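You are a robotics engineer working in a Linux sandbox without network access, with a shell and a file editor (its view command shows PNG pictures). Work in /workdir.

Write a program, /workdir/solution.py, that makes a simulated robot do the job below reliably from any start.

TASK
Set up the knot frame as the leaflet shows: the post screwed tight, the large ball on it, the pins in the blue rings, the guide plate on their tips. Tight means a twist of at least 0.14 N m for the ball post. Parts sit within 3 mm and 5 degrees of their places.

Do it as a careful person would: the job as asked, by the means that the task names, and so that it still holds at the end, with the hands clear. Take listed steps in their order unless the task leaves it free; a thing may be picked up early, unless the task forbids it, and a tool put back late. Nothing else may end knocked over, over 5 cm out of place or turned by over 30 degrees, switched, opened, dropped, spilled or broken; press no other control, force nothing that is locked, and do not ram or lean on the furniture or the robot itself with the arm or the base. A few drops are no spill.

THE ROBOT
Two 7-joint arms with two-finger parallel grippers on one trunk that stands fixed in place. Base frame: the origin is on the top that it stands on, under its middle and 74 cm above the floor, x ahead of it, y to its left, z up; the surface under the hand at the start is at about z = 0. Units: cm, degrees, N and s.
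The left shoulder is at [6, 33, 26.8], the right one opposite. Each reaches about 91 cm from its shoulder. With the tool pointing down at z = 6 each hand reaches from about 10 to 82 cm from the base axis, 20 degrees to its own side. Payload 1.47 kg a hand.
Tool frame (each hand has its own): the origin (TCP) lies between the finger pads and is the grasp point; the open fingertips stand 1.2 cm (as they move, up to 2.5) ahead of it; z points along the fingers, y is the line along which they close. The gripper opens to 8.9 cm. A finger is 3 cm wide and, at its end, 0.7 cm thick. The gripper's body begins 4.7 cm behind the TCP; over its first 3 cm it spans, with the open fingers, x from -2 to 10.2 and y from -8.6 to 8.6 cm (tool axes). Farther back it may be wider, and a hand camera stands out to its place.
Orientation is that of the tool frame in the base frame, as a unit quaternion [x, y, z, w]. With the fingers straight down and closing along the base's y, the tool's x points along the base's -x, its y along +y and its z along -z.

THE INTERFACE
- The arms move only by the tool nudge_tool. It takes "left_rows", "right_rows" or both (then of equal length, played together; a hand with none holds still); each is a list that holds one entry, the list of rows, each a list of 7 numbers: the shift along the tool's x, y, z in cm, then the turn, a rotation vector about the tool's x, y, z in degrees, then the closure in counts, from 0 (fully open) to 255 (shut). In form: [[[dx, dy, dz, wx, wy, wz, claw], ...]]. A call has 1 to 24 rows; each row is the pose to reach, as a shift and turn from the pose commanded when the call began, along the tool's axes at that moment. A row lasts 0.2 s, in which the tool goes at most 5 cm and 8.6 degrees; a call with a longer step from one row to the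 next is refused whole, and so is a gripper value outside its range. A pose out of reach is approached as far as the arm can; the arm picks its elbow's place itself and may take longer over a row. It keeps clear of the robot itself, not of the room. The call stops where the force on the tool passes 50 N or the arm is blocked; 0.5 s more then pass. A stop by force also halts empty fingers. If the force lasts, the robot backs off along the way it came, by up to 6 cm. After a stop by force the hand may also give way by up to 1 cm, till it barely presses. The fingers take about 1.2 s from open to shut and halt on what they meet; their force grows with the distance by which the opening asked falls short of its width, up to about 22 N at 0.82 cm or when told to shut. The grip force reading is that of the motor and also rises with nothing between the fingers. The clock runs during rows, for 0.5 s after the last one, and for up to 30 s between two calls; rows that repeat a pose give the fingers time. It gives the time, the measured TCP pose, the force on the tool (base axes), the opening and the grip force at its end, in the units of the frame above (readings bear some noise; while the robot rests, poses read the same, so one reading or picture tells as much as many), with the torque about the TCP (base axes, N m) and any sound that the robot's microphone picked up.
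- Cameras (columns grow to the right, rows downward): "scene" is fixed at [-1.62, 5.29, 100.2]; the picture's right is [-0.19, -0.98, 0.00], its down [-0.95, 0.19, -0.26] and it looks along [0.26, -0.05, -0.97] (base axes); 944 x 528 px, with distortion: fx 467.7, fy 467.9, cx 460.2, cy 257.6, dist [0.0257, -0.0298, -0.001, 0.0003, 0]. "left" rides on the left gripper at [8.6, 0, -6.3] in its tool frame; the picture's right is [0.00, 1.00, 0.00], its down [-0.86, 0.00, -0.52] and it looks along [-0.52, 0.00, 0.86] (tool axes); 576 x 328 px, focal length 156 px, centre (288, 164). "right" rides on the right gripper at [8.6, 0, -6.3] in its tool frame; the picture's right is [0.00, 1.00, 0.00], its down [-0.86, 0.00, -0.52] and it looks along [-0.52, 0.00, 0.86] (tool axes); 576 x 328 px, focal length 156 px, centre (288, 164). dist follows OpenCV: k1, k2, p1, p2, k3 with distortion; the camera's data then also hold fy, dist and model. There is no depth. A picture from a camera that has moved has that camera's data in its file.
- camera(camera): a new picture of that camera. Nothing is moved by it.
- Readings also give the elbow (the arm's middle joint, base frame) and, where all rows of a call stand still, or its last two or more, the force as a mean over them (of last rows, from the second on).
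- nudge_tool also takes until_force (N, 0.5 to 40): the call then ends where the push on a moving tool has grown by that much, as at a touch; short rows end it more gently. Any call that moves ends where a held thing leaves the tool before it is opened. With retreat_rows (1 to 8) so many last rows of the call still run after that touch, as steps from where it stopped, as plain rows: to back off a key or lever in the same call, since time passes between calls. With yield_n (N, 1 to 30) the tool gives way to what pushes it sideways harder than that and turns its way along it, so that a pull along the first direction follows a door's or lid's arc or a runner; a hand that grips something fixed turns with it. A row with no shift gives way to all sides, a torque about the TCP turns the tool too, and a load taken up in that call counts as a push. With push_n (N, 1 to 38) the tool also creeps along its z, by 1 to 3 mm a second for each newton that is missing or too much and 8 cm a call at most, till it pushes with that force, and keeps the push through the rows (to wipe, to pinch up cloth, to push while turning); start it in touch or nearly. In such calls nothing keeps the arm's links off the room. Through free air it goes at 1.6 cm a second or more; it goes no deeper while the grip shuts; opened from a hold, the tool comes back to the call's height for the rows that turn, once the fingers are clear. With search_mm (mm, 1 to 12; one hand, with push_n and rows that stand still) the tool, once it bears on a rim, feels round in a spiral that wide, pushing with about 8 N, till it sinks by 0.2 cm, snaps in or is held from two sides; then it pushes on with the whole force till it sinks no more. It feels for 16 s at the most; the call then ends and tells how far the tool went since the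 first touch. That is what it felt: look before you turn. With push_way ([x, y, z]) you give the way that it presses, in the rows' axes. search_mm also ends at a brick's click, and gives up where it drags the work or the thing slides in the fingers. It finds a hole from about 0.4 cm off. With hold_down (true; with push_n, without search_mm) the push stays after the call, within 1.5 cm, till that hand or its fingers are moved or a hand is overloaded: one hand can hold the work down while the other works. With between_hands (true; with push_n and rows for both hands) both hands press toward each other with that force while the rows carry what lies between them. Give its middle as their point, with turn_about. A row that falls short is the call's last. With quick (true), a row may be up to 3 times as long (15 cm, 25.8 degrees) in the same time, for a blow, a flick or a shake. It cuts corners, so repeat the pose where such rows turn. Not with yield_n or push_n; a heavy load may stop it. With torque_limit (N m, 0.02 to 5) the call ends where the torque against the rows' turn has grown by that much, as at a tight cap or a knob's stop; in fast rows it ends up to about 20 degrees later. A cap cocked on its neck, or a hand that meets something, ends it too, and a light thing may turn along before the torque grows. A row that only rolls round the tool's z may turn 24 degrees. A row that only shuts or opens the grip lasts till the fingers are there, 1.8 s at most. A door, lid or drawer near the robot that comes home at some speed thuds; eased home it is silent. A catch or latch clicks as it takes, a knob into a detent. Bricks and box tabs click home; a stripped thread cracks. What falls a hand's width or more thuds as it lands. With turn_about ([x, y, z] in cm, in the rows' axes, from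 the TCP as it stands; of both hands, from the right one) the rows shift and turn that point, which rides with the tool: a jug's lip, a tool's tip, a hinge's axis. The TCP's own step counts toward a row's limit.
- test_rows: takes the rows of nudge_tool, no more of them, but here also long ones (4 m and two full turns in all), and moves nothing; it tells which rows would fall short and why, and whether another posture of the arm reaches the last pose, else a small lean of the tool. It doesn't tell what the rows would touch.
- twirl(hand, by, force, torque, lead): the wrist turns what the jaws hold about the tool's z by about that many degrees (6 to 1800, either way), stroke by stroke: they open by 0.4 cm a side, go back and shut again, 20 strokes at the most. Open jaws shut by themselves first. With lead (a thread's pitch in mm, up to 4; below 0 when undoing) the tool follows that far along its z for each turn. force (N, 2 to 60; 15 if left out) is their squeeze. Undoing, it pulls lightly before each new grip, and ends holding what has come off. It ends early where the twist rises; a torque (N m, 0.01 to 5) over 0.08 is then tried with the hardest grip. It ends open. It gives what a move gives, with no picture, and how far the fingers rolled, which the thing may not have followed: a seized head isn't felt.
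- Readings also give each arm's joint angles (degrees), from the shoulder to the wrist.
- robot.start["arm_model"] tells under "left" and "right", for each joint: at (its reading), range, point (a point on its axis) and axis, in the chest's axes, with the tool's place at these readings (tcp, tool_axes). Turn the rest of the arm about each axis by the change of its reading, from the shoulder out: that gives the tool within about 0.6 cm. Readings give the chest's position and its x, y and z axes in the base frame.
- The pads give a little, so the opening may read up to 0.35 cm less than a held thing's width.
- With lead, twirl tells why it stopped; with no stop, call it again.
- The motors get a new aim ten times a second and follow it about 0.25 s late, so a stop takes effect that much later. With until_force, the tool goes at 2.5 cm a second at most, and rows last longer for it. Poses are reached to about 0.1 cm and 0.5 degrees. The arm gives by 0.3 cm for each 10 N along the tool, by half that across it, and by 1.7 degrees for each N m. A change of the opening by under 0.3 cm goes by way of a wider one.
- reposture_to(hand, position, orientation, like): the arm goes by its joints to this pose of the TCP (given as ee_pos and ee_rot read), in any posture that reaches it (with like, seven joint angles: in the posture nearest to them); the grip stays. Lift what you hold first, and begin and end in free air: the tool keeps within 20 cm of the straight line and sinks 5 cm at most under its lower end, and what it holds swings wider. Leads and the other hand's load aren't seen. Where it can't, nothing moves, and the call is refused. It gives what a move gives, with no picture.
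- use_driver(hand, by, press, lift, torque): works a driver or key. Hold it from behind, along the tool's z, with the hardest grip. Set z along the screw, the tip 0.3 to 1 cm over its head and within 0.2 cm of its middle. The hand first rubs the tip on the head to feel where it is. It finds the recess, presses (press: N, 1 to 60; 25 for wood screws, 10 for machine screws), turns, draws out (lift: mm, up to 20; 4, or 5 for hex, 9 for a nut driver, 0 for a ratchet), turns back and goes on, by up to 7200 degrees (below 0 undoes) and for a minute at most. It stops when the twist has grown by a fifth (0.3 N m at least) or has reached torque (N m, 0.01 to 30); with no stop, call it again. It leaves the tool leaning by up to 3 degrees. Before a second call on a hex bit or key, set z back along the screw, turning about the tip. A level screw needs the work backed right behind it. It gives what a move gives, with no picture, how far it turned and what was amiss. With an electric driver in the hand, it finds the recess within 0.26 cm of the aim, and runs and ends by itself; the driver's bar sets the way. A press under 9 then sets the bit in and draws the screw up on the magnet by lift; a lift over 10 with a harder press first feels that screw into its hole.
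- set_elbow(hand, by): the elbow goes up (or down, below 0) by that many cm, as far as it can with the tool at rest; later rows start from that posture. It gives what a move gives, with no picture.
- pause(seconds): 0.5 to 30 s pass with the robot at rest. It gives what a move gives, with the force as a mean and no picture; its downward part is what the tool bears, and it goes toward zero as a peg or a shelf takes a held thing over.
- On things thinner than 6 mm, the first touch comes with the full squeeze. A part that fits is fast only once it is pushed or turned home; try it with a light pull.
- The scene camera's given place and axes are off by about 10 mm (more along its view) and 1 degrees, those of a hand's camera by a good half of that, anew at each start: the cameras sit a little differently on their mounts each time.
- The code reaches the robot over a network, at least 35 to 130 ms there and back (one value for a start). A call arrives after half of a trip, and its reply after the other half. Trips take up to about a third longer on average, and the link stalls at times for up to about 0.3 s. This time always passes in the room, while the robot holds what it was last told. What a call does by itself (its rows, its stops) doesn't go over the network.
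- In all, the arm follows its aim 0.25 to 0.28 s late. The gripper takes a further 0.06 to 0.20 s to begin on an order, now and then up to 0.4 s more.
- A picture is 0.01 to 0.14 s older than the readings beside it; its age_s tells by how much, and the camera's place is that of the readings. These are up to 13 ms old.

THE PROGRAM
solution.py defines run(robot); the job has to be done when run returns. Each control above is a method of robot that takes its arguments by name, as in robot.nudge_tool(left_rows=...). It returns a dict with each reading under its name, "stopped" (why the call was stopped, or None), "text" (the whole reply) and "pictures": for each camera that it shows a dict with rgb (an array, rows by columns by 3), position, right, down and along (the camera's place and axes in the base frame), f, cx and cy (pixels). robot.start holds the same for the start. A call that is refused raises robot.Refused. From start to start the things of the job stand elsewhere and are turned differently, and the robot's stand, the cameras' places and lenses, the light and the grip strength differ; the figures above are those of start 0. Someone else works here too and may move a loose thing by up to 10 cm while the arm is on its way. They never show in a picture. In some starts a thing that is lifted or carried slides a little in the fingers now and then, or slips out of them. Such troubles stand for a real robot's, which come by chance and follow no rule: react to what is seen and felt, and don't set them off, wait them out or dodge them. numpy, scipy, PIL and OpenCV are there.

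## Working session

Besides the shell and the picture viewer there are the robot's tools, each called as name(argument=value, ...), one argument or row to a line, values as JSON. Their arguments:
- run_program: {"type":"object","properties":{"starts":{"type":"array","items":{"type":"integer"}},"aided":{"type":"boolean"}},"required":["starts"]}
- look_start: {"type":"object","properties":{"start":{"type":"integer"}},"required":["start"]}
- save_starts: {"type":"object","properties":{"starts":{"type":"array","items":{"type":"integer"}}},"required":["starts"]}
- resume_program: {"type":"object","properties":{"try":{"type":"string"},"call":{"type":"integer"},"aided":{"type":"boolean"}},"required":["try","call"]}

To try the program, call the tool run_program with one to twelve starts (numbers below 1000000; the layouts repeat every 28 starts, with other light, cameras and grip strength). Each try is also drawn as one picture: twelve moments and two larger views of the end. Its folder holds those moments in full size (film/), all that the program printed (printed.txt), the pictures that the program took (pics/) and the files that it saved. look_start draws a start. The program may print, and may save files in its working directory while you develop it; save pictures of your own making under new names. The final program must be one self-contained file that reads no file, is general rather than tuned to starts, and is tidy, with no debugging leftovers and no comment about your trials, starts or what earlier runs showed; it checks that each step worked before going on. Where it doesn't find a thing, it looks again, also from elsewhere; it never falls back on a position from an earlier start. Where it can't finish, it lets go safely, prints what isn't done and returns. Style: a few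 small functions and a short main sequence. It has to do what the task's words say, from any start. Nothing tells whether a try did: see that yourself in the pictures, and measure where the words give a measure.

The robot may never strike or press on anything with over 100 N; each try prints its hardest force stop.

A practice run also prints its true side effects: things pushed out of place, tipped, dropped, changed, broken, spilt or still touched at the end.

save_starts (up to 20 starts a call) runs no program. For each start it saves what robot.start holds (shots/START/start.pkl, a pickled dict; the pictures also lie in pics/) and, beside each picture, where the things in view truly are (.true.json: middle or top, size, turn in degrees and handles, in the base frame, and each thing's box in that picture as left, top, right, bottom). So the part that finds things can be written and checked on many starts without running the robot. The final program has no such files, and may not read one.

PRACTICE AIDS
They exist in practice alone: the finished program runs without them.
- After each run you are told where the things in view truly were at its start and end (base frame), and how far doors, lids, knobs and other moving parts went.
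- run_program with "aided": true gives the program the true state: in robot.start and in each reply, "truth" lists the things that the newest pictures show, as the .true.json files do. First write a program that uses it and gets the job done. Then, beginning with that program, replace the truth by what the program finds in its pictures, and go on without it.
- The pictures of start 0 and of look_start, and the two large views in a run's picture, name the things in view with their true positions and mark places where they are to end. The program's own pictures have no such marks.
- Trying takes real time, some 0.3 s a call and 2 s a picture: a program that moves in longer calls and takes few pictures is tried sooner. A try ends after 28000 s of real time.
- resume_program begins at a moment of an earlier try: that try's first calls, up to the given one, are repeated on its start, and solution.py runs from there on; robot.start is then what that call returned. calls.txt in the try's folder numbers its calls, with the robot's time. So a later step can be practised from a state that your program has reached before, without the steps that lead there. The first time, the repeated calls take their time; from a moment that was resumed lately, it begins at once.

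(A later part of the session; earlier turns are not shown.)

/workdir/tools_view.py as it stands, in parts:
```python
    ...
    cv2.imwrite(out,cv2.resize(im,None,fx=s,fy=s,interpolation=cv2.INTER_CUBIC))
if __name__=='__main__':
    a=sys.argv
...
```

View /workdir/v/a.png

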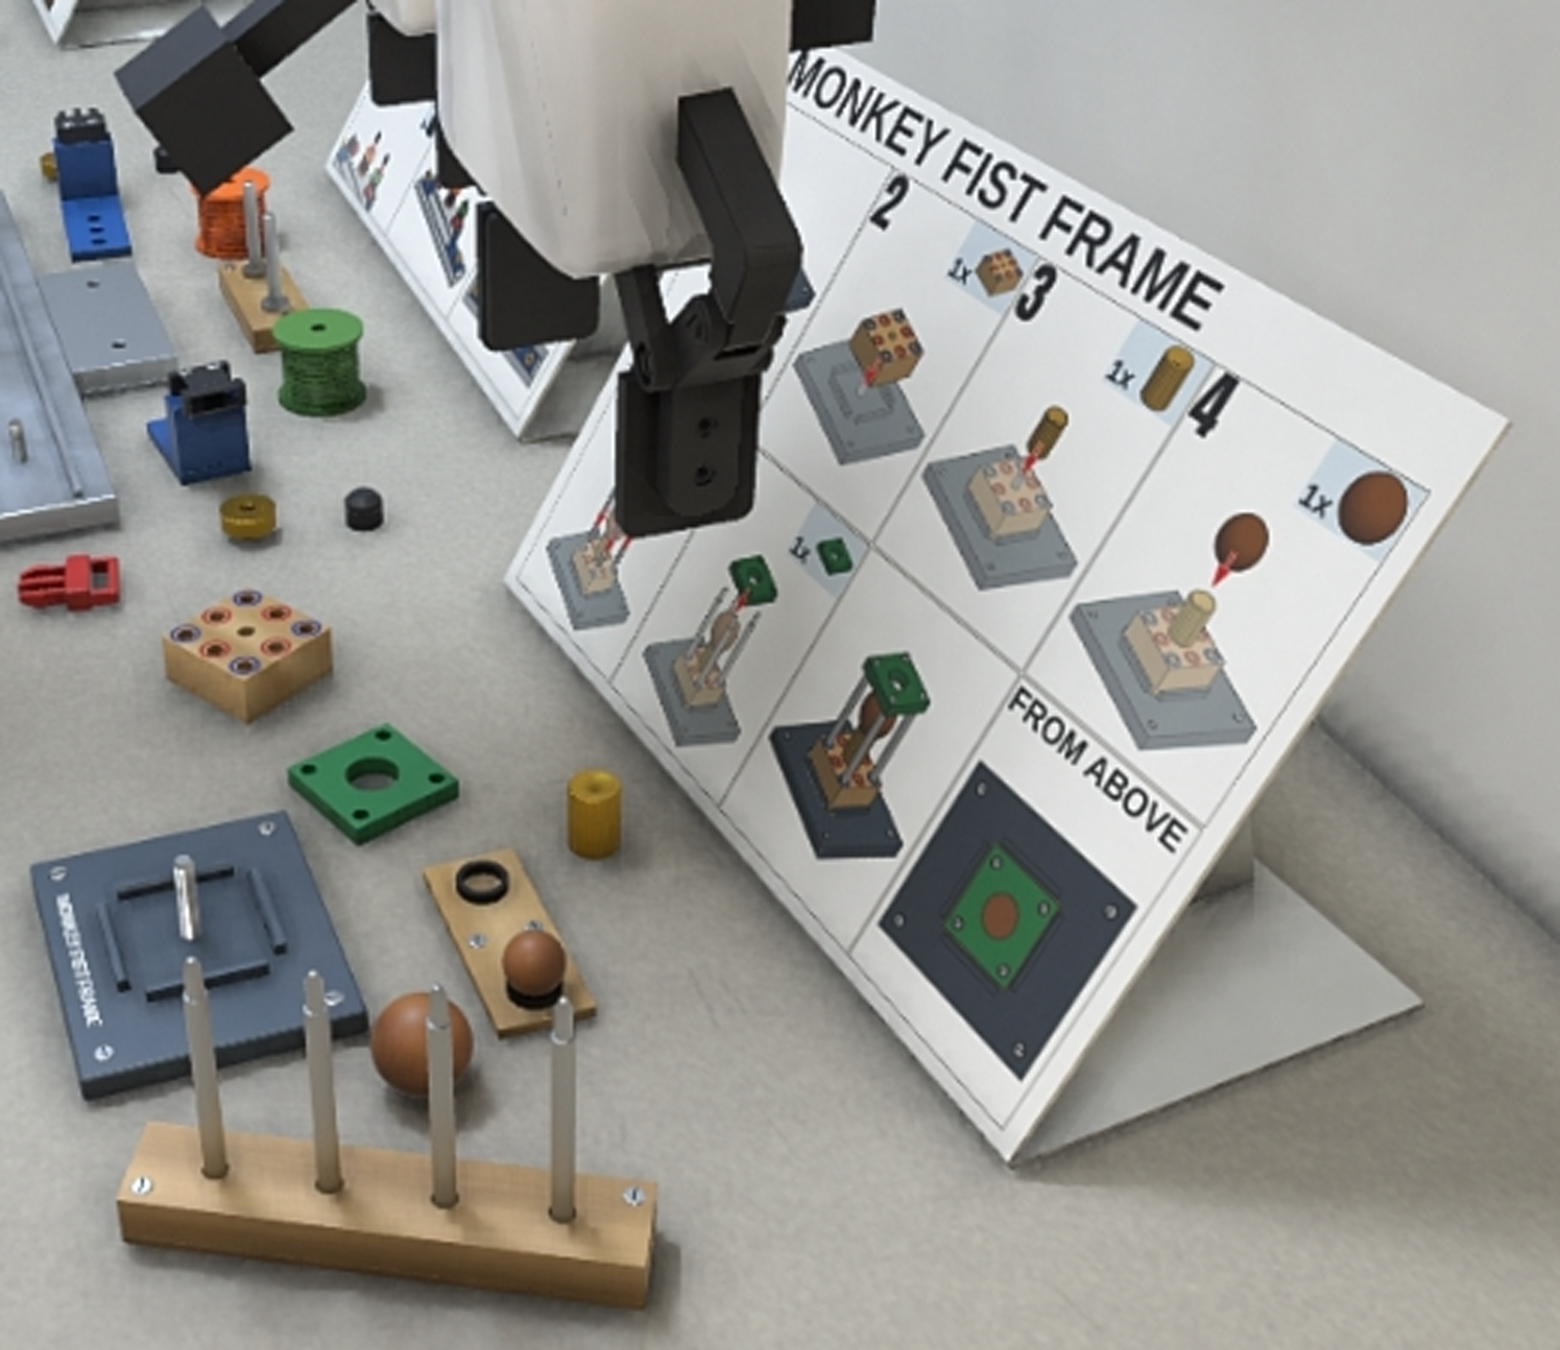

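View /workdir/v/b.png

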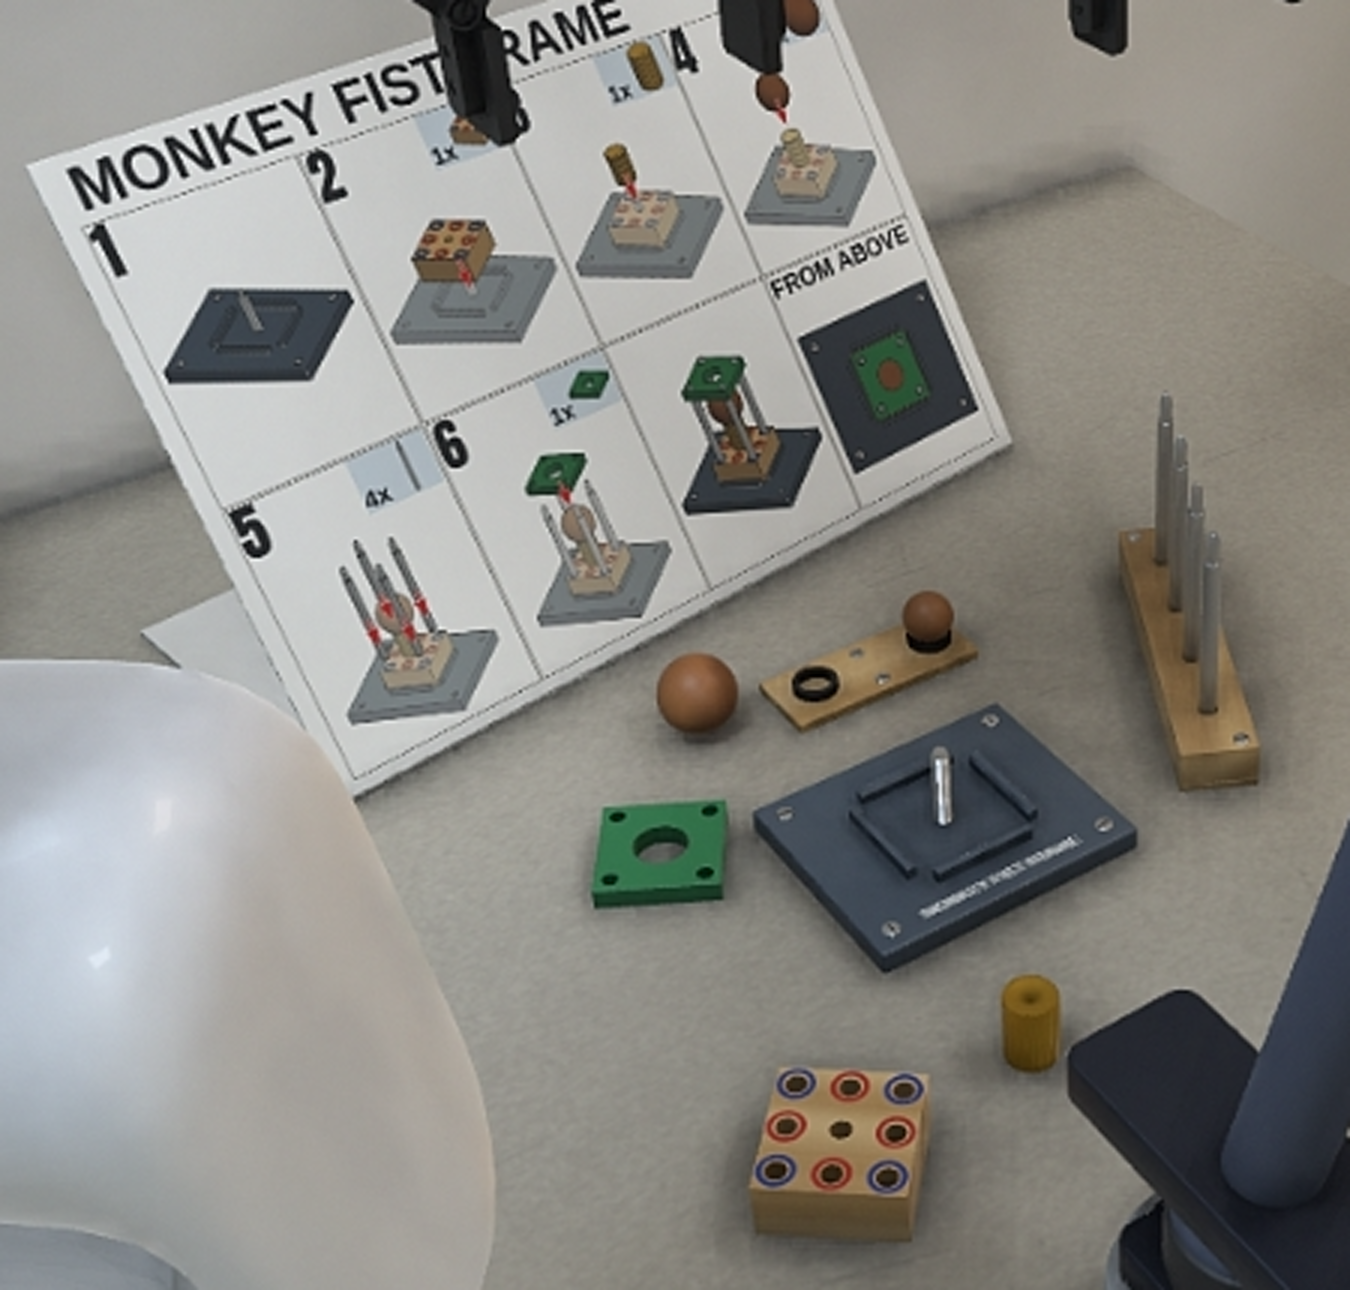

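save_starts(
  starts=[14,15,16,17,18,19,20,21,22,23,24,25,26,27],
)

```text
shots/14: start.pkl, pics/000_scene.true.json, pics/000_right.true.json, pics/000_left.true.json
shots/15: start.pkl, pics/000_scene.true.json, pics/000_right.true.json, pics/000_left.true.json
shots/16: start.pkl, pics/000_scene.true.json, pics/000_right.true.json, pics/000_left.true.json
shots/17: start.pkl, pics/000_scene.true.json, pics/000_right.true.json, pics/000_left.true.json
shots/18: start.pkl, pics/000_scene.true.json, pics/000_right.true.json, pics/000_left.true.json
shots/19: start.pkl, pics/000_scene.true.json, pics/000_right.true.json, pics/000_left.true.json
shots/20: start.pkl, pics/000_scene.true.json, pics/000_right.true.json, pics/000_left.true.json
shots/21: start.pkl, pics/000_scene.true.json, pics/000_right.true.json, pics/000_left.true.json
shots/22: start.pkl, pics/000_scene.true.json, pics/000_right.true.json, pics/000_left.true.json
shots/23: start.pkl, pics/000_scene.true.json, pics/000_right.true.json, pics/000_left.true.json
shots/24: start.pkl, pics/000_scene.true.json, pics/000_right.true.json, pics/000_left.true.json
shots/25: start.pkl, pics/000_scene.true.json, pics/000_right.true.json, pics/000_left.true.json
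shots/26: start.pkl, pics/000_scene.true.json, pics/000_right.true.json, pics/000_left.true.json
shots/27: start.pkl, pics/000_scene.true.json, pics/000_right.true.json, pics/000_left.true.json
```

look_start(
  start=2,
)

```text
t: 0.0
left_ee_pos: [38.36, 7.88, 32.81]
left_ee_rot: [0.0, 1.0, 0.0, 0.0]
left_ft_force: [-0.4, 0.5, -0.4]
left_wrist_torque: [-0.02, 0.0, 0.0]
left_finger_gap: 8.86
left_grip_force: 0.1
left_joint angles: [46.9, -13.6, -7.9, 114.6, -1.9, 78.9, -140.5]
left_elbow: [5.1, 34.88, 56.52]
right_ee_pos: [46.81, -33.21, 26.38]
right_ee_rot: [0.0, 1.0, 0.0, 0.0]
right_ft_force: [0.3, -1.2, 0.1]
right_wrist_torque: [-0.01, 0.0, 0.0]
right_finger_gap: 8.88
right_grip_force: 0.1
right_joint angles: [72.7, -31.7, -60.8, 123.2, -28.3, 75.4, -156.3]
right_elbow: [6.54, -46.96, 53.3]
chest position: [0.02, 0.0, 26.78]
chest axes: [[1.0, 0.0004, 0.0], [-0.0004, 1.0, 0.0], [0.0, 0.0, 1.0]]
pictures: runs/003_start2/pics/000_scene.png, runs/003_start2/pics/000_right.png, runs/003_start2/pics/000_left.png
```

View /workdir/runs/003_start2/pics/000_scene.png

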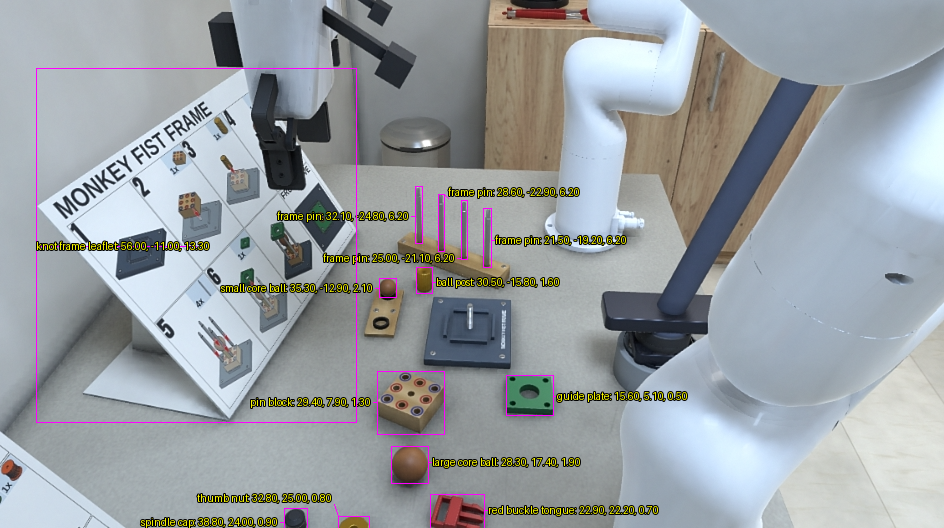

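```bash
cd /workdir; python3 - <<'E'
import json,pickle,numpy as np
names=['pin block','large core ball','guide plate','ball post','knot frame leaflet','small core ball']
for i in range(28):
    T={}
    for c in ['scene','left','right']:
        for t in json.load(open(f'shots/{i}/pics/000_{c}.true.json'))['things']:
            T.setdefault(t['name'],t)
    d=pickle.load(open(f'shots/{i}/start.pkl','rb'))
    s=f'{i:2d} '
    for n in names:
        t=T.get(n)
        s+= (f"{n[:5]} {t['centre'][0]:5.1f} {t['centre'][1]:5.1f} {t['yaw']:4.0f}/{t['tilt']} |" if t else f'{n[:5]}        -           |')
    print(s)
    print('      L',d['left_ee_pos'],'R',d['right_ee_pos'],'cam',d['pictures']['scene']['position'],d['pictures']['scene']['f'],d['pictures']['left']['f'],d['pictures']['right']['f'], d['left_ee_rot'], d['right_ee_rot'])
E
python3 - <<'E'
import cv2, numpy as np
ims=[cv2.resize(cv2.imread(f'/workdir/shots/{i}/pics/000_scene.png'),None,fx=0.5,fy=0.5,interpolation=cv2.INTER_AREA) for i in list(range(13,28))+[0]]
cv2.imwrite('/workdir/v/b.png',np.vstack([np.hstack(ims[i*4:i*4+4]) for i in range(4)]))
E
```

```text
 0 pin b  12.5  -6.1  179/0 |large  31.6  15.1   17/0 |guide  10.8  10.8  112/0 |ball   21.6 -17.6  -79/0 |knot   53.9  -1.8  -90/0 |small  35.3  -2.9   90/0 |
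      L [44.32, 13.33, 27.7] R [46.09, -34.14, 28.12] cam [ -1.62   5.29 100.2 ] 467.7 156.2 156.2 [0.0, 1.0, 0.0, 0.0] [0.0, 1.0, 0.0, 0.0]
 1 pin b  20.1  18.4  -73/0 |large  33.0   5.5 -119/0 |guide  31.2  14.0   -3/0 |ball   24.7 -27.3  -91/0 |knot   52.7  -6.9  -87/0 |small  35.3  -7.9   90/0 |
      L [36.05, 15.28, 35.62] R [34.6, -18.33, 35.18] cam [ -16.43 -130.18   96.01] 720.0 156.2 156.2 [0.0, 1.0, 0.0, 0.0] [0.0, 1.0, 0.0, 0.0]
 2 pin b  29.4   7.9  156/0 |large  28.3  17.4 -135/0 |guide  15.6   5.1 -180/0 |ball   30.5 -15.8  -23/0 |knot   56.0 -11.0  -99/0 |small  35.3 -12.9   90/0 |
      L [38.36, 7.88, 32.81] R [46.81, -33.21, 26.38] cam [19.84 64.63 60.05] 681.2 156.2 156.2 [0.0, 1.0, 0.0, 0.0] [0.0, 1.0, 0.0, 0.0]
 3 pin b  37.2  19.8  -88/0 |large  15.5  29.5 -168/0 |guide  17.2  17.3  117/0 |ball   30.4  14.8   10/0 |knot   56.0   0.8  -96/0 |small  40.3  -2.9   90/0 |
      L [43.01, 27.79, 31.93] R [36.63, -13.81, 32.49] cam [-23.66 -27.02  74.64] 720.0 156.2 156.2 [-0.001, 1.0, 0.0, 0.0] [0.0, 1.0, 0.0, 0.0]
 4 pin b  34.1  15.9  123/0 |large  37.5 -13.7   95/0 |guide  11.0 -10.8  -39/0 |ball   24.7  16.2   42/0 |knot   53.1  -8.7  -93/0 |small  35.3  -7.9   90/0 |
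      L [44.72, 11.91, 27.28] R [41.66, -33.42, 27.99] cam [ -8.1  -56.42  79.86] 720.0 156.2 156.2 [0.0, 1.0, 0.0, 0.0] [0.0, 1.0, -0.001, 0.001]
 5 pin b  34.9  12.3  -59/0 |large  35.0 -15.5  -29/0 |guide  38.0   1.8  109/0 |ball   45.8  -4.8  173/0 |knot   60.4  -4.5  -84/0 |small  40.3 -12.9   90/0 |
      L [44.8, 11.58, 26.78] R [36.96, -27.86, 34.98] cam [ 20.33 -70.08  59.45] 720.0 156.2 156.2 [0.0, 1.0, 0.0, 0.0] [0.0, 1.0, 0.0, 0.0]
 6 pin b  15.9   4.9  123/0 |large  27.0  10.8  112/0 |guide  36.1   2.3   93/0 |ball   12.6  -6.3   15/0 |knot   53.7  -6.0  -95/0 |small  35.3 -17.9   90/0 |
      L [46.22, 2.26, 32.33] R [39.18, -50.72, 28.96] cam [-22.48  32.18  73.04] 638.7 156.2 156.2 [0.0, 1.0, 0.0, 0.0] [0.0, 1.0, 0.0, 0.0]
 7 pin b  28.4  20.8 -113/0 |large  33.4  -6.0 -110/0 |guide  14.3  22.9 -161/0 |ball   17.7  -9.1  -14/0 |knot   55.9   2.6  -96/0 |small  40.3  -2.9   90/0 |
      L [33.24, 20.72, 36.52] R [38.49, -7.3, 36.49] cam [-10.48 -33.01  81.87] 719.4 156.2 156.2 [0.0, 1.0, 0.0, 0.0] [0.001, 1.0, 0.0, 0.0]
 8 pin b  17.5  18.7  -30/0 |large  15.2  26.8  -70/0 |guide  34.5  28.1  -81/0 |ball    4.5   8.8 -152/0 |knot   51.7  -4.9 -101/0 |small  35.3  -2.9   90/0 |
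      L [42.39, 32.49, 26.14] R [39.06, -2.97, 31.94] cam [-50.36 -37.08  97.67] 720.0 156.2 156.2 [0.0, 1.0, 0.0, 0.0] [0.0, 1.0, 0.0, 0.0]
 9 pin b  17.8 -21.2 -162/0 |large  26.7 -35.5  162/0 |guide  42.2   7.0   76/0 |ball         -           |knot   58.6  -1.1  -89/0 |small  40.3 -17.9   90/0 |
      L [46.2, -2.7, 25.72] R [40.72, -49.49, 30.27] cam [ -27.45 -103.39   93.01] 720.0 156.2 156.2 [0.0, 1.0, 0.0, 0.0] [0.0, 1.0, 0.0, 0.0]
10 pin b  13.4  -2.2   46/0 |large  14.1   9.0   12/0 |guide  36.7  16.3 -162/0 |ball   23.7  15.3   59/0 |knot   57.1  -5.2  -99/0 |small  40.3  -2.9   90/0 |
      L [42.8, 17.6, 29.96] R [35.01, -17.55, 36.17] cam [-17.93 -36.63  77.99] 720.0 156.2 156.2 [0.0, 1.0, 0.0, 0.0] [0.0, 1.0, 0.0, 0.0]
11 pin b  15.1   6.9   50/0 |large  41.7  -1.1  175/0 |guide  34.3   4.6   60/0 |ball   15.9  -2.0 -140/0 |knot   58.9  -4.3  -80/0 |small  40.3 -12.9   90/0 |
      L [31.91, 2.57, 36.52] R [37.98, -26.45, 30.76] cam [-33.24  29.1   63.81] 718.4 156.2 156.2 [0.0, 1.0, 0.0, 0.0] [0.0, 1.0, 0.0, 0.001]
12 pin b  19.2 -17.1   71/0 |large  38.1 -32.8   73/0 |guide  28.8   7.3    5/0 |ball         -           |knot   58.1  -5.0  -89/0 |small  40.3 -12.9   90/0 |
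      L [46.27, -0.64, 34.95] R [43.56, -37.9, 29.61] cam [  0.34 -78.94  64.1 ] 720.0 156.2 156.2 [0.0, 1.0, 0.0, 0.0] [0.0, 1.0, 0.0, 0.0]
13 pin b  20.5   4.8    1/0 |large  40.1  -2.6  163/0 |guide  34.9   7.7   85/0 |ball   31.2   0.1  -58/0 |knot   60.2 -15.8 -105/0 |small  40.3 -17.9   90/0 |
      L [38.9, 4.53, 33.37] R [47.87, -43.81, 27.55] cam [-3.59 -3.68 95.97] 532.3 156.2 156.2 [0.0, 1.0, 0.0, 0.0] [0.0, 1.0, 0.0, 0.0]
14 pin b  20.3   9.4  178/0 |large  26.3  -6.7   49/0 |guide  38.3  13.2 -156/0 |ball   41.5  25.0   25/0 |knot   58.9   3.0 -101/0 |small  40.3  -7.9   90/0 |
      L [44.75, 11.73, 25.56] R [40.37, -22.62, 27.27] cam [ -3.47 -35.36  83.98] 720.0 156.2 156.2 [0.0, 1.0, 0.0, 0.0] [0.0, 1.0, 0.0, 0.0]
15 pin b  38.6  19.7 -125/0 |large  48.5 -19.4   86/0 |guide  20.3  18.1  -70/0 |ball   40.3  10.9 -157/0 |knot   57.0   8.2  -87/0 |small  40.3  -2.9   90/0 |
      L [39.42, 24.21, 33.68] R [38.22, -8.45, 33.37] cam [-14.82  40.01  81.23] 705.6 156.2 156.2 [0.0, 1.0, 0.0, 0.001] [0.0, 1.0, 0.0, 0.0]
16 pin b  12.8   5.9  -68/0 |large  32.3  21.0   -9/0 |guide  15.5  20.1  -95/0 |ball   23.4  30.2 -122/0 |knot   50.8   2.8  -92/0 |small  35.3   2.1   90/0 |
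      L [33.53, 20.22, 35.52] R [38.7, -6.01, 30.32] cam [-23.36 -28.92  77.84] 720.0 156.2 156.2 [0.0, 1.0, 0.0, 0.0] [0.0, 1.0, 0.0, 0.0]
17 pin b   8.0   9.8  136/0 |large  20.7 -23.9  104/0 |guide  12.2 -12.1   34/0 |ball   27.0  12.2   57/0 |knot   56.0   0.6  -90/0 |small  35.3 -12.9   90/0 |
      L [45.45, -8.77, 27.4] R [39.31, -52.47, 35.4] cam [  1.48 -16.46 110.09] 597.4 156.2 156.2 [0.0, 1.0, 0.0, 0.0] [0.0, 1.0, 0.0, 0.0]
18 pin b  12.1  14.6   37/0 |large  11.9   0.3   54/0 |guide  23.6  19.1  173/0 |ball   15.8 -17.0   34/0 |knot   54.8  -7.8  -82/0 |small  35.3  -7.9   90/0 |
      L [36.47, 14.23, 35.81] R [44.23, -13.67, 25.61] cam [-32.8   46.1   67.44] 720.0 156.2 156.2 [0.0, 1.0, 0.0, 0.0] [0.0, 1.0, 0.0, 0.0]
19 pin b  18.5  14.0 -165/0 |large  38.5 -16.9  -76/0 |guide  12.5  -6.9   17/0 |ball   41.1  15.9    5/0 |knot   55.5   7.2  -94/0 |small  35.3  -7.9   90/0 |
      L [38.16, 8.79, 29.53] R [36.12, -28.9, 34.32] cam [-14.91 -56.55  77.52] 720.0 156.2 156.2 [0.0, 1.0, 0.0, 0.0] [0.0, 1.0, 0.0, 0.0]
20 pin b  10.7  16.3  -50/0 |large  47.0 -19.2  108/0 |guide  38.5  21.5 -171/0 |ball   20.0  -6.1   -5/0 |knot   59.5   7.3  -98/0 |small  40.3  -2.9   90/0 |
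      L [33.52, 20.27, 35.32] R [37.98, -9.5, 30.98] cam [-34.85  79.71 148.68] 720.0 156.2 156.2 [0.0, 1.0, 0.0, 0.0] [0.0, 1.0, 0.0, 0.0]
21 pin b  23.7  22.9  132/0 |large        -           |guide  39.4  15.6   34/0 |ball   40.9 -22.4   58/0 |knot   58.3  -3.0  -85/0 |small  40.3  -2.9   90/0 |
      L [40.94, 21.6, 29.62] R [36.83, -13.28, 33.2] cam [-12.4   92.63  77.12] 720.0 156.2 156.2 [0.0, 1.0, 0.0, 0.0] [0.0, 1.0, 0.0, 0.0]
22 pin b  17.4  11.0 -111/0 |large  29.6  16.2  175/0 |guide   5.0 -12.5   97/0 |ball    2.7   7.5  -95/0 |knot   50.5  -3.8 -100/0 |small  30.3 -12.9   90/0 |
      L [46.28, -0.1, 27.07] R [43.15, -44.81, 31.86] cam [ -1.87   0.57 105.32] 481.4 156.2 156.2 [0.0, 1.0, 0.0, 0.0] [-0.001, 1.0, 0.0, 0.0]
23 pin b   5.6 -17.7  -78/0 |large  18.6  -6.1   35/0 |guide  20.1  13.7  158/0 |ball   17.0 -28.2   73/0 |knot   50.2   3.2 -100/0 |small  30.3  -7.9   90/0 |
      L [46.2, -2.8, 26.94] R [38.85, -41.82, 33.5] cam [-9.69 -0.1  76.94] 415.6 156.2 156.2 [0.0, 1.0, 0.0, 0.0] [-0.001, 1.0, 0.0, 0.0]
24 pin b  14.9   6.6  121/0 |large  25.6  -3.9  114/66 |guide  27.0   8.8  -75/0 |ball    8.6  -0.5  -67/0 |knot   45.3 -10.1  -89/0 |small  30.3 -12.9   90/0 |
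      L [46.29, 0.83, 34.05] R [37.78, -35.71, 32.24] cam [-14.16  34.14  72.92] 623.4 156.2 156.2 [0.0, 1.0, 0.0, 0.001] [0.0, 1.0, 0.0, 0.0]
25 pin b  14.2   8.3 -121/0 |large   8.7  -1.4  -76/0 |guide  37.2  21.3   52/0 |ball   35.2  -7.3   88/0 |knot   53.6  -5.5  -91/0 |small  40.3  -2.9   90/0 |
      L [40.27, 22.79, 30.25] R [43.03, -17.07, 26.79] cam [-2.45  2.46 98.26] 598.8 156.2 156.2 [0.0, 1.0, 0.0, 0.0] [0.0, 1.0, 0.0, 0.0]
26 pin b  16.2   2.1  -37/0 |large  37.7 -15.7  109/0 |guide  27.0  19.3   64/0 |ball   17.5 -10.6   50/0 |knot   59.1  -7.7  -94/0 |small  40.3  -7.9   90/0 |
      L [43.86, 14.76, 29.15] R [35.34, -16.88, 32.17] cam [14.59 64.97 69.13] 720.0 156.2 156.2 [0.0, 1.0, 0.0, 0.0] [0.0, 1.0, 0.0, 0.0]
27 pin b  11.9  20.7    1/0 |large  13.8   3.8   99/0 |guide  34.4  14.2 -112/0 |ball   37.0 -26.5  168/0 |knot   50.9  -3.2  -92/0 |small  35.3  -7.9   90/0 |
      L [43.13, 16.78, 29.73] R [42.32, -18.73, 26.84] cam [-20.55 -42.53  80.31] 720.0 156.2 156.2 [0.0, 1.0, 0.0, 0.0] [0.0, 1.0, 0.0, 0.0]
```

View /workdir/v/b.png

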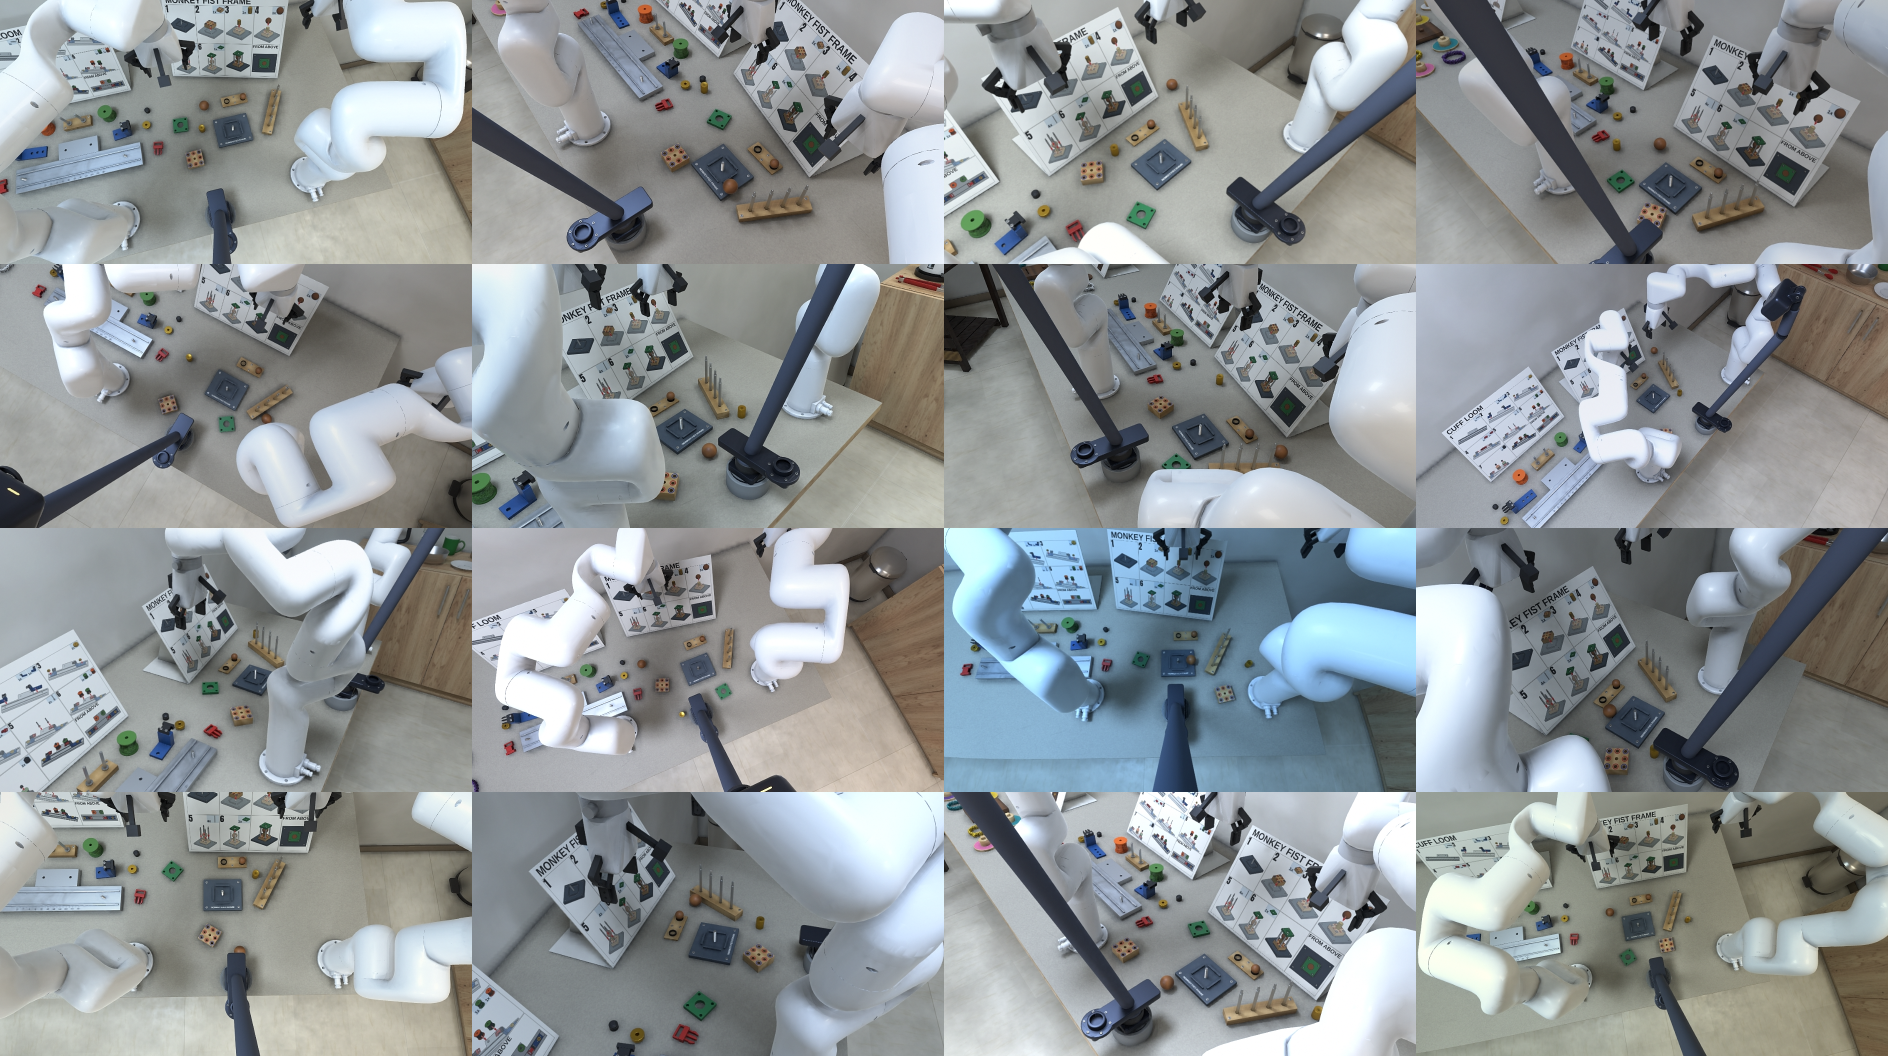

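```bash
cd /workdir; cat > lib0.py <<'E'
import numpy as np, pickle, time, os
from scipy.spatial.transform import Rotation as Rot
DOWN = Rot.from_quat([0,1,0,0]).as_matrix()
def rz(a): return Rot.from_euler('z',a,degrees=True).as_matrix()
def ry(a): return Rot.from_euler('y',a,degrees=True).as_matrix()
def rx(a): return Rot.from_euler('x',a,degrees=True).as_matrix()
def ori(yaw,pitch=0,roll=0): return rz(yaw)@DOWN@ry(pitch)@rx(roll)
class Bot:
    def __init__(s,robot):
        s.r=robot; s.last=robot.start; s.claw={'left':0,'right':0}; s.log=[]
        s.cmd={h:s.pose(h) for h in ('left','right')}
    def pose(s,h): return np.array(s.last[h+'_ee_pos'],float),Rot.from_quat(s.last[h+'_ee_rot']).as_matrix()
    def note(s,r,tag=''):
        if 'left_ee_pos' in r: s.last=r
        return r
    def show(s,h,tag=''):
        r=s.last
        print(tag,'t',r['t'],h,r[h+'_ee_pos'],r[h+'_ee_rot'],'F',r[h+'_ft_force'],'T',r[h+'_wrist_torque'],'gap',r[h+'_finger_gap'],r[h+'_grip_force'],'q',r[h+'_joint angles'],'stop',r['stopped'])
    def move(s,h,p=None,R=None,claw=None,step=4.0,turn=8.0,hold=0,**kw):
        p0,R0=s.cmd[h]
        p=p0 if p is None else np.array(p,float); R=R0 if R is None else R
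        if claw is not None: s.claw[h]=claw
        w=Rot.from_matrix(R0.T@R).as_rotvec(degrees=True)
        n=int(max(1,np.ceil(np.linalg.norm(p-p0)/step),np.ceil(np.linalg.norm(w)/turn)))
        poses=[(p0+(p-p0)*k/n,R0@Rot.from_rotvec(w*k/n,degrees=True).as_matrix()) for k in range(1,n+1)]
        poses+=[poses[-1]]*hold
        for i in range(0,len(poses),24):
            a,A=s.cmd[h]
            rows=[[*map(float,A.T@(q-a)),*map(float,Rot.from_matrix(A.T@Q).as_rotvec(degrees=True)),int(s.claw[h])] for q,Q in poses[i:i+24]]
            r=s.note(s.r.nudge_tool(**{h+'_rows':[rows]},**kw))
            s.cmd[h]=poses[i:i+24][-1]
            if r['stopped'] or kw: s.cmd[h]=s.pose(h)
            if r['stopped']: break
        return r
    def shot(s,c,tag=''):
        r=s.r.camera(camera=c)
        s.log.append(dict(tag=tag,cam=c,pic=r['pictures'][c],truth=r.get('truth'),pose={h:s.pose(h) for h in ('left','right')},gap={h:s.last[h+'_finger_gap'] for h in ('left','right')},q={h:s.last[h+'_joint angles'] for h in ('left','right')}))
        return r
    def save(s): pickle.dump(s.log,open('log.pkl','wb'))
E
cat lib0.py > solution.py; cat >> solution.py <<'E'
def run(robot):
    b=Bot(robot); print(os.getcwd())
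    t=time.time()
    r=b.move('left',[35,33,32]); print(r['text']); print(list(r.keys()), list(r['pictures'].keys()), time.time()-t)
    r=b.move('right',[30,-25,32]); b.show('right')
    t=time.time()
    r=b.shot('right'); print(r['text'], list(r.keys()), time.time()-t)
    for p,yaw,pit in [([30,0,25],0,0),([26,3,12],0,0),([25,3,14],-45,0),([24,3,14],-90,0),([24,3,16],-135,0),([24,3,16],-180,0),([24,3,25],-180,0),([20,-8,25],-180,0),([20,-8,25],-90,0),([14,-10,20],-90,0),([27,-12,17],-90,0),([27,-12,17],-28,0)]:
        r=b.move('right',p,ori(yaw,pit),hold=2); b.show('right',str(p))
        b.shot('right')
    b.shot('scene'); b.shot('left')
    b.save()
E
```

```text
(no output)
```

run_program(
  starts=[0],
  aided=true,
)

```text
start 0: the program ran to its end; ended at 32 s after 29 calls; force stops 0; side effects: none; picture: runs/004_start0/film.png
truly, at the start (base frame, cm): pin block middle [12.5, -6.1, 1.3], turned 179.0 degrees; large core ball middle [31.6, 15.1, 1.9], turned 17.0 degrees; frame pin middle [21.5, -9.2, 6.2], turned 90.0 degrees; frame pin middle [25.0, -11.1, 6.2], turned 90.0 degrees; frame pin middle [28.6, -12.9, 6.2], turned 90.0 degrees; frame pin middle [32.1, -14.8, 6.2], turned 90.0 degrees; guide plate middle [10.8, 10.8, 0.5], turned 112.0 degrees; ball post middle [21.6, -17.6, 1.6], turned -79.0 degrees; knot frame leaflet middle [53.9, -1.8, 13.3], turned -90.0 degrees; small core ball middle [35.3, -2.9, 2.1], turned 90.0 degrees; spindle cap middle [38.8, 34.0, 0.9], turned -90.0 degrees; thumb nut middle [32.8, 35.0, 0.8], turned -90.0 degrees; red buckle tongue middle [22.9, 32.2, 0.7], turned -10.0 degrees; short post middle [32.1, 43.7, 3.1], turned 96.0 degrees; green bobbin middle [40.3, 48.5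, 2.2], turned 90.0 degrees
truly, at the end (base frame, cm): pin block middle [12.5, -6.1, 1.3], turned 179.0 degrees; large core ball middle [31.6, 15.1, 1.9], turned 17.0 degrees; frame pin middle [21.5, -9.2, 6.2], turned 90.0 degrees; frame pin middle [25.0, -11.1, 6.2], turned 90.0 degrees; frame pin middle [28.6, -12.9, 6.2], turned 90.0 degrees; frame pin middle [32.1, -14.8, 6.2], turned 90.0 degrees; guide plate middle [10.8, 10.8, 0.5], turned 112.0 degrees; ball post middle [21.6, -17.6, 1.6], turned -79.0 degrees; small core ball middle [35.3, -2.9, 2.1], turned 90.0 degrees; knot frame leaflet middle [53.9, -1.8, 13.3], turned -90.0 degrees; thumb nut middle [32.8, 35.0, 0.8], turned -90.0 degrees; spindle cap middle [38.8, 34.0, 0.9], turned -90.0 degrees; short post middle [32.1, 43.7, 3.1], turned 96.0 degrees; red buckle tongue middle [22.9, 32.2, 0.7], turned -10.0 degrees; green bobbin middle [40.3, 48.5, 2.2], turned 90.0 degrees; bobbin spindle middle [39.8, 57.4, 4.2], turned 90.0 degrees
 'pictures'] [] 0.9190933704376221
 t 4.3 right [29.88, -25.1, 31.97] [0.0, 1.0, -0.001, 0.002] F [0.6, -0.4, 0.5] T [0.02, 0.01, 0.02] gap 8.87 0.1 q [59.9, -52.5, -25.2, 138.0, -19.9, 91.5, -136.7] stop None
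taken ['stopped', 'text', 'taken', 'truth', 'pictures'] 0.42264389991760254
[30, 0, 25] t 6.9 right [29.82, -0.0, 24.82] [0.0, 1.0, 0.0, 0.0] F [0.8, -0.3, 0.6] T [0.0, 0.01, 0.0] gap 8.87 0.0 q [73.5, -13.3, -17.9, 126.9, -4.5, 65.9, -122.1] stop None
[26, 3, 12] t 8.8 right [26.0, 2.92, 12.01] [0.0, 1.0, 0.0, 0.0] F [-0.3, 0.8, -0.2] T [-0.02, 0.02, 0.02] gap 8.87 0.0 q [75.1, -1.8, -14.2, 138.4, -0.7, 43.4, -118.6] stop None
[25, 3, 14] t 11.2 right [24.99, 3.06, 14.02] [0.384, 0.924, 0.002, 0.001] F [-0.5, 0.1, -0.3] T [-0.02, 0.0, 0.03] gap 8.87 0.0 q [72.9, -4.9, -10.5, 137.9, -1.3, 46.7, -71.7] stop None
[24, 3, 14] t 13.5 right [23.95, 2.96, 14.0] [0.706, 0.708, 0.001, 0.002] F [0.8, 0.3, -0.6] T [0.01, -0.01, 0.01] gap 8.87 0.0 q [69.9, -5.7, -6.3, 138.9, -1.1, 46.7, -25.7] stop None
[24, 3, 16] t 15.9 right [24.04, 2.99, 15.95] [0.923, 0.384, 0.001, 0.001] F [-0.1, 0.1, 0.5] T [0.0, -0.01, 0.01] gap 8.87 0.1 q [72.3, -7.6, -8.7, 137.2, -1.8, 50.3, 19.6] stop None
[24, 3, 16] t 18.2 right [24.04, 2.99, 15.91] [1.0, 0.001, 0.0, 0.002] F [0.1, 0.8, 0.1] T [0.02, 0.0, 0.02] gap 8.87 0.0 q [67.9, -7.4, -4.4, 137.1, -0.8, 50.4, 64.0] stop None
[24, 3, 25] t 20.0 right [24.0, 3.0, 24.97] [1.0, 0.001, 0.0, 0.001] F [0.3, 1.1, 0.7] T [-0.03, 0.01, 0.03] gap 8.87 0.0 q [66.8, -13.6, -3.1, 127.5, -0.9, 66.1, 64.0] stop None
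[20, -8, 25] t 21.8 right [20.03, -8.14, 25.11] [1.0, 0.001, 0.0, 0.001] F [-0.1, -0.9, 0.5] T [-0.03, 0.02, -0.01] gap 8.87 0.1 q [67.0, -38.3, -5.2, 146.2, -3.4, 72.1, 63.9] stop None
[20, -8, 25] t 25.3 right [19.96, -8.04, 25.06] [0.706, 0.708, 0.001, 0.0] F [0.4, -0.4, 0.1] T [-0.02, 0.0, 0.02] gap 8.87 0.0 q [89.0, -41.8, -22.5, 145.9, -15.4, 74.1, -13.9] stop None
[14, -10, 20] t 27.1 right [13.9, -10.2, 20.02] [0.706, 0.708, 0.001, 0.0] F [-0.3, -0.2, 0.1] T [-0.02, -0.01, -0.02] gap 8.87 0.2 q [90.0, -49.8, -16.7, 159.5, -13.7, 69.6, -6.2] stop None
[27, -12, 17] t 29.0 right [27.01, -11.98, 16.85] [0.706, 0.708, 0.001, 0.001] F [0.0, -0.7, -0.2] T [-0.02, -0.01, 0.04] gap 8.87 0.1 q [83.3, -37.9, -36.6, 154.4, -25.1, 60.1, -24.0] stop None
[27, -12, 17] t 31.8 right [27.02, -11.98, 17.04] [0.241, 0.97, 0.0, 0.0] F [0.7, 0.0, -0.3] T [0.03, 0.0, 0.0] gap 8.87 0.0 q [96.0, -45.2, -47.3, 153.1, -34.9, 65.8, -77.5] stop None
```

```bash
cd /workdir; ls runs/004_start0 runs/004_start0/*/; head -c 2500 runs/004_start0/printed.txt; cat runs/004_start0/calls.txt | cut -c1-200 | head -10
```

```text
runs/004_start0:
calls.txt
film
film.png
log.pkl
pics
printed.txt
solution.py

runs/004_start0/film/:
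00_0s.png
01_7s.png
02_7s.png
03_14s.png
04_20s.png
05_20s.png
06_25s.png
07_25s.png
08_32s.png
09_32s.png
10_32s.png
11_32s.png

runs/004_start0/pics/:
000_left.json
000_left.png
000_right.json
000_right.png
000_scene.json
000_scene.png
003_right.json
003_right.png
006_right.json
006_right.png
008_right.json
008_right.png
010_right.json
010_right.png
013_right.json
013_right.png
015_right.json
015_right.png
017_right.json
017_right.png
020_right.json
020_right.png
022_right.json
022_right.png
025_right.json
025_right.png
027_right.json
027_right.png
029_right.json
029_right.png
032_right.json
032_right.png
033_scene.json
033_scene.png
034_left.json
034_left.png
/workdir/runs/004_start0
t: 2.6
left_ee_pos: [35.14, 33.03, 32.2]
left_ee_rot: [-0.001, 1.0, 0.0, 0.0]
left_ft_force: [0.2, -0.1, 0.2]
left_wrist_torque: [-0.01, 0.0, 0.02]
left_finger_gap: 8.9
left_grip_force: 0.1
left_joint angles: [31.9, -40.8, -22.1, 133.4, -14.3, 85.4, -163.9]
left_elbow: [-5.97, 42.8, 52.2]
right_ee_pos: [46.09, -34.14, 28.11]
right_ee_rot: [0.0, 1.0, 0.0, 0.0]
right_ft_force: [0.2, 0.0, 0.3]
right_wrist_torque: [0.03, 0.03, -0.03]
right_finger_gap: 8.87
right_grip_force: 0.2
right_joint angles: [68.5, -31.9, -57.1, 122.2, -26.9, 77.9, -158.1]
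right_elbow: [5.13, -46.74, 52.93]
left joints allow a turn about the tool's z of: [80.0, -360.0]
chest position: [-0.01, 0.01, 26.79]
chest axes: [[1.0, 0.0, 0.0], [0.0, 1.0, 0.0], [0.0, 0.0, 1.0]]
['stopped', 'text', 't', 'left_ee_pos', 'left_ee_rot', 'left_ft_force', 'left_wrist_torque', 'left_finger_gap', 'left_grip_force', 'left_joint angles', 'left_elbow', 'right_ee_pos', 'right_ee_rot', 'right_ft_force', 'right_wrist_torque', 'right_finger_gap', 'right_grip_force', 'right_joint angles', 'right_elbow', "left joints allow a turn about the tool's z of", 'chest position', 'chest axes', 'truth', 'pictures'] [] 0.9190933704376221
 t 4.3 right [29.88, -25.1, 31.97] [0.0, 1.0, -0.001, 0.002] F [0.6, -0.4, 0.5] T [0.02, 0.01, 0.02] gap 8.87 0.1 q [59.9, -52.5, -25.2, 138.0, -19.9, 91.5, -136.7] stop None
taken ['stopped', 'text', 'taken', 'truth', 'pictures'] 0.42264389991760254
[30, 0, 25] t 6.9 right [29.82, -0.0, 24.82] [0.0, 1.0, 0.0, 0.0] F [0.8, -0.3, 0.6] T [0.0, 0.01, 0.0] gap 8.87 0.0 q [73.5, -13.3, -17.9, 126.9, -4.5, 65.9, -122.1] stop None
[26, 3, 12] t 8.8 right [26.0, 2.92, 12.01] [0.0, 1.0, 0.0, 0.0] F [-0.3, 0.8, -0.2] T [-0.02, 0.02, 0.02] gap 8.87 0.0 q [75.1, -1.8, -14.2, 138.4, -0.7, 43.4, -118.6] stop None
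[25, 3, 14] t 11.2 right [24.99, 3.06, 14.02] [0.384, 0.924, 0.002, 0.001] F [-0.5, 0.1, -0.3] T [-0.02, 0.0, 0.03] gap 8.87 0.0 q [72.9, -4.9, -10.5, 137.9, -1.3, 46.7, -71.7] stop None
[24, 3, 14] t 13.5 right [23.95, 2.96, 14.0] [0.706, 0.708, 0.001, 0.002] F [0.8, 0.3, -0.6] T [0.01, -0.01, 0.01] gap 8.87 0.0 q [69.9, -5.7, -6.3, 138.9, -1.1, 46.7, -25.7] stop None
[24, 3, 16] t 15.9 right [24.04, 2.99, 15.95] [0.923, 0.384, 0.001, 0.001] F [-0.1, 0.1, 0.5] T [0.0, -0.01, 0.01] gap 8.87 0.1 q [72.3, -7.6, -8.7, 137.2, -1.8, 50.3, 19.6] stop None
[24, 3, 16] t 18.2 right [24.04, 2.99, 15.91] [1.0, 0.001, 0.0, 0.002] F [0.1, 0.8, 0.1] T [0.02, 0.0, 0.02] gap 8.87 0.0 q [1 2.6 s nudge_tool
2 4.3 s nudge_tool
3 4.4 s camera
4 6.9 s nudge_tool
5 7.0 s camera
6 8.8 s nudge_tool
7 9.0 s camera
8 11.2 s nudge_tool
9 11.3 s camera
10 13.5 s nudge_tool
```

```bash
cd /workdir; cat > sheet.py <<'E'
import sys,cv2,numpy as np
def sheet(files,out,cols=3,s=1.0):
    ims=[]
    for f in files:
        im=cv2.imread(f) if isinstance(f,str) else f
        im=cv2.resize(im,None,fx=s,fy=s,interpolation=cv2.INTER_CUBIC if s>1 else cv2.INTER_AREA)
        if isinstance(f,str): cv2.putText(im,f.split('/')[-1][:-4],(3,14),0,0.5,(0,255,255),1)
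        ims.append(im)
    H=max(i.shape[0] for i in ims);W=max(i.shape[1] for i in ims)
    ims=[cv2.copyMakeBorder(i,0,H-i.shape[0],0,W-i.shape[1],0) for i in ims]
    while len(ims)%cols: ims.append(np.zeros_like(ims[0]))
    cv2.imwrite(out,np.vstack([np.hstack(ims[i:i+cols]) for i in range(0,len(ims),cols)]))
if __name__=='__main__': sheet(sys.argv[4:],sys.argv[1],int(sys.argv[2]),float(sys.argv[3]))
E
python3 sheet.py v/a.png 3 1 $(ls runs/004_start0/pics/*_right.png | tail -12)
```

```text
(no output)
```

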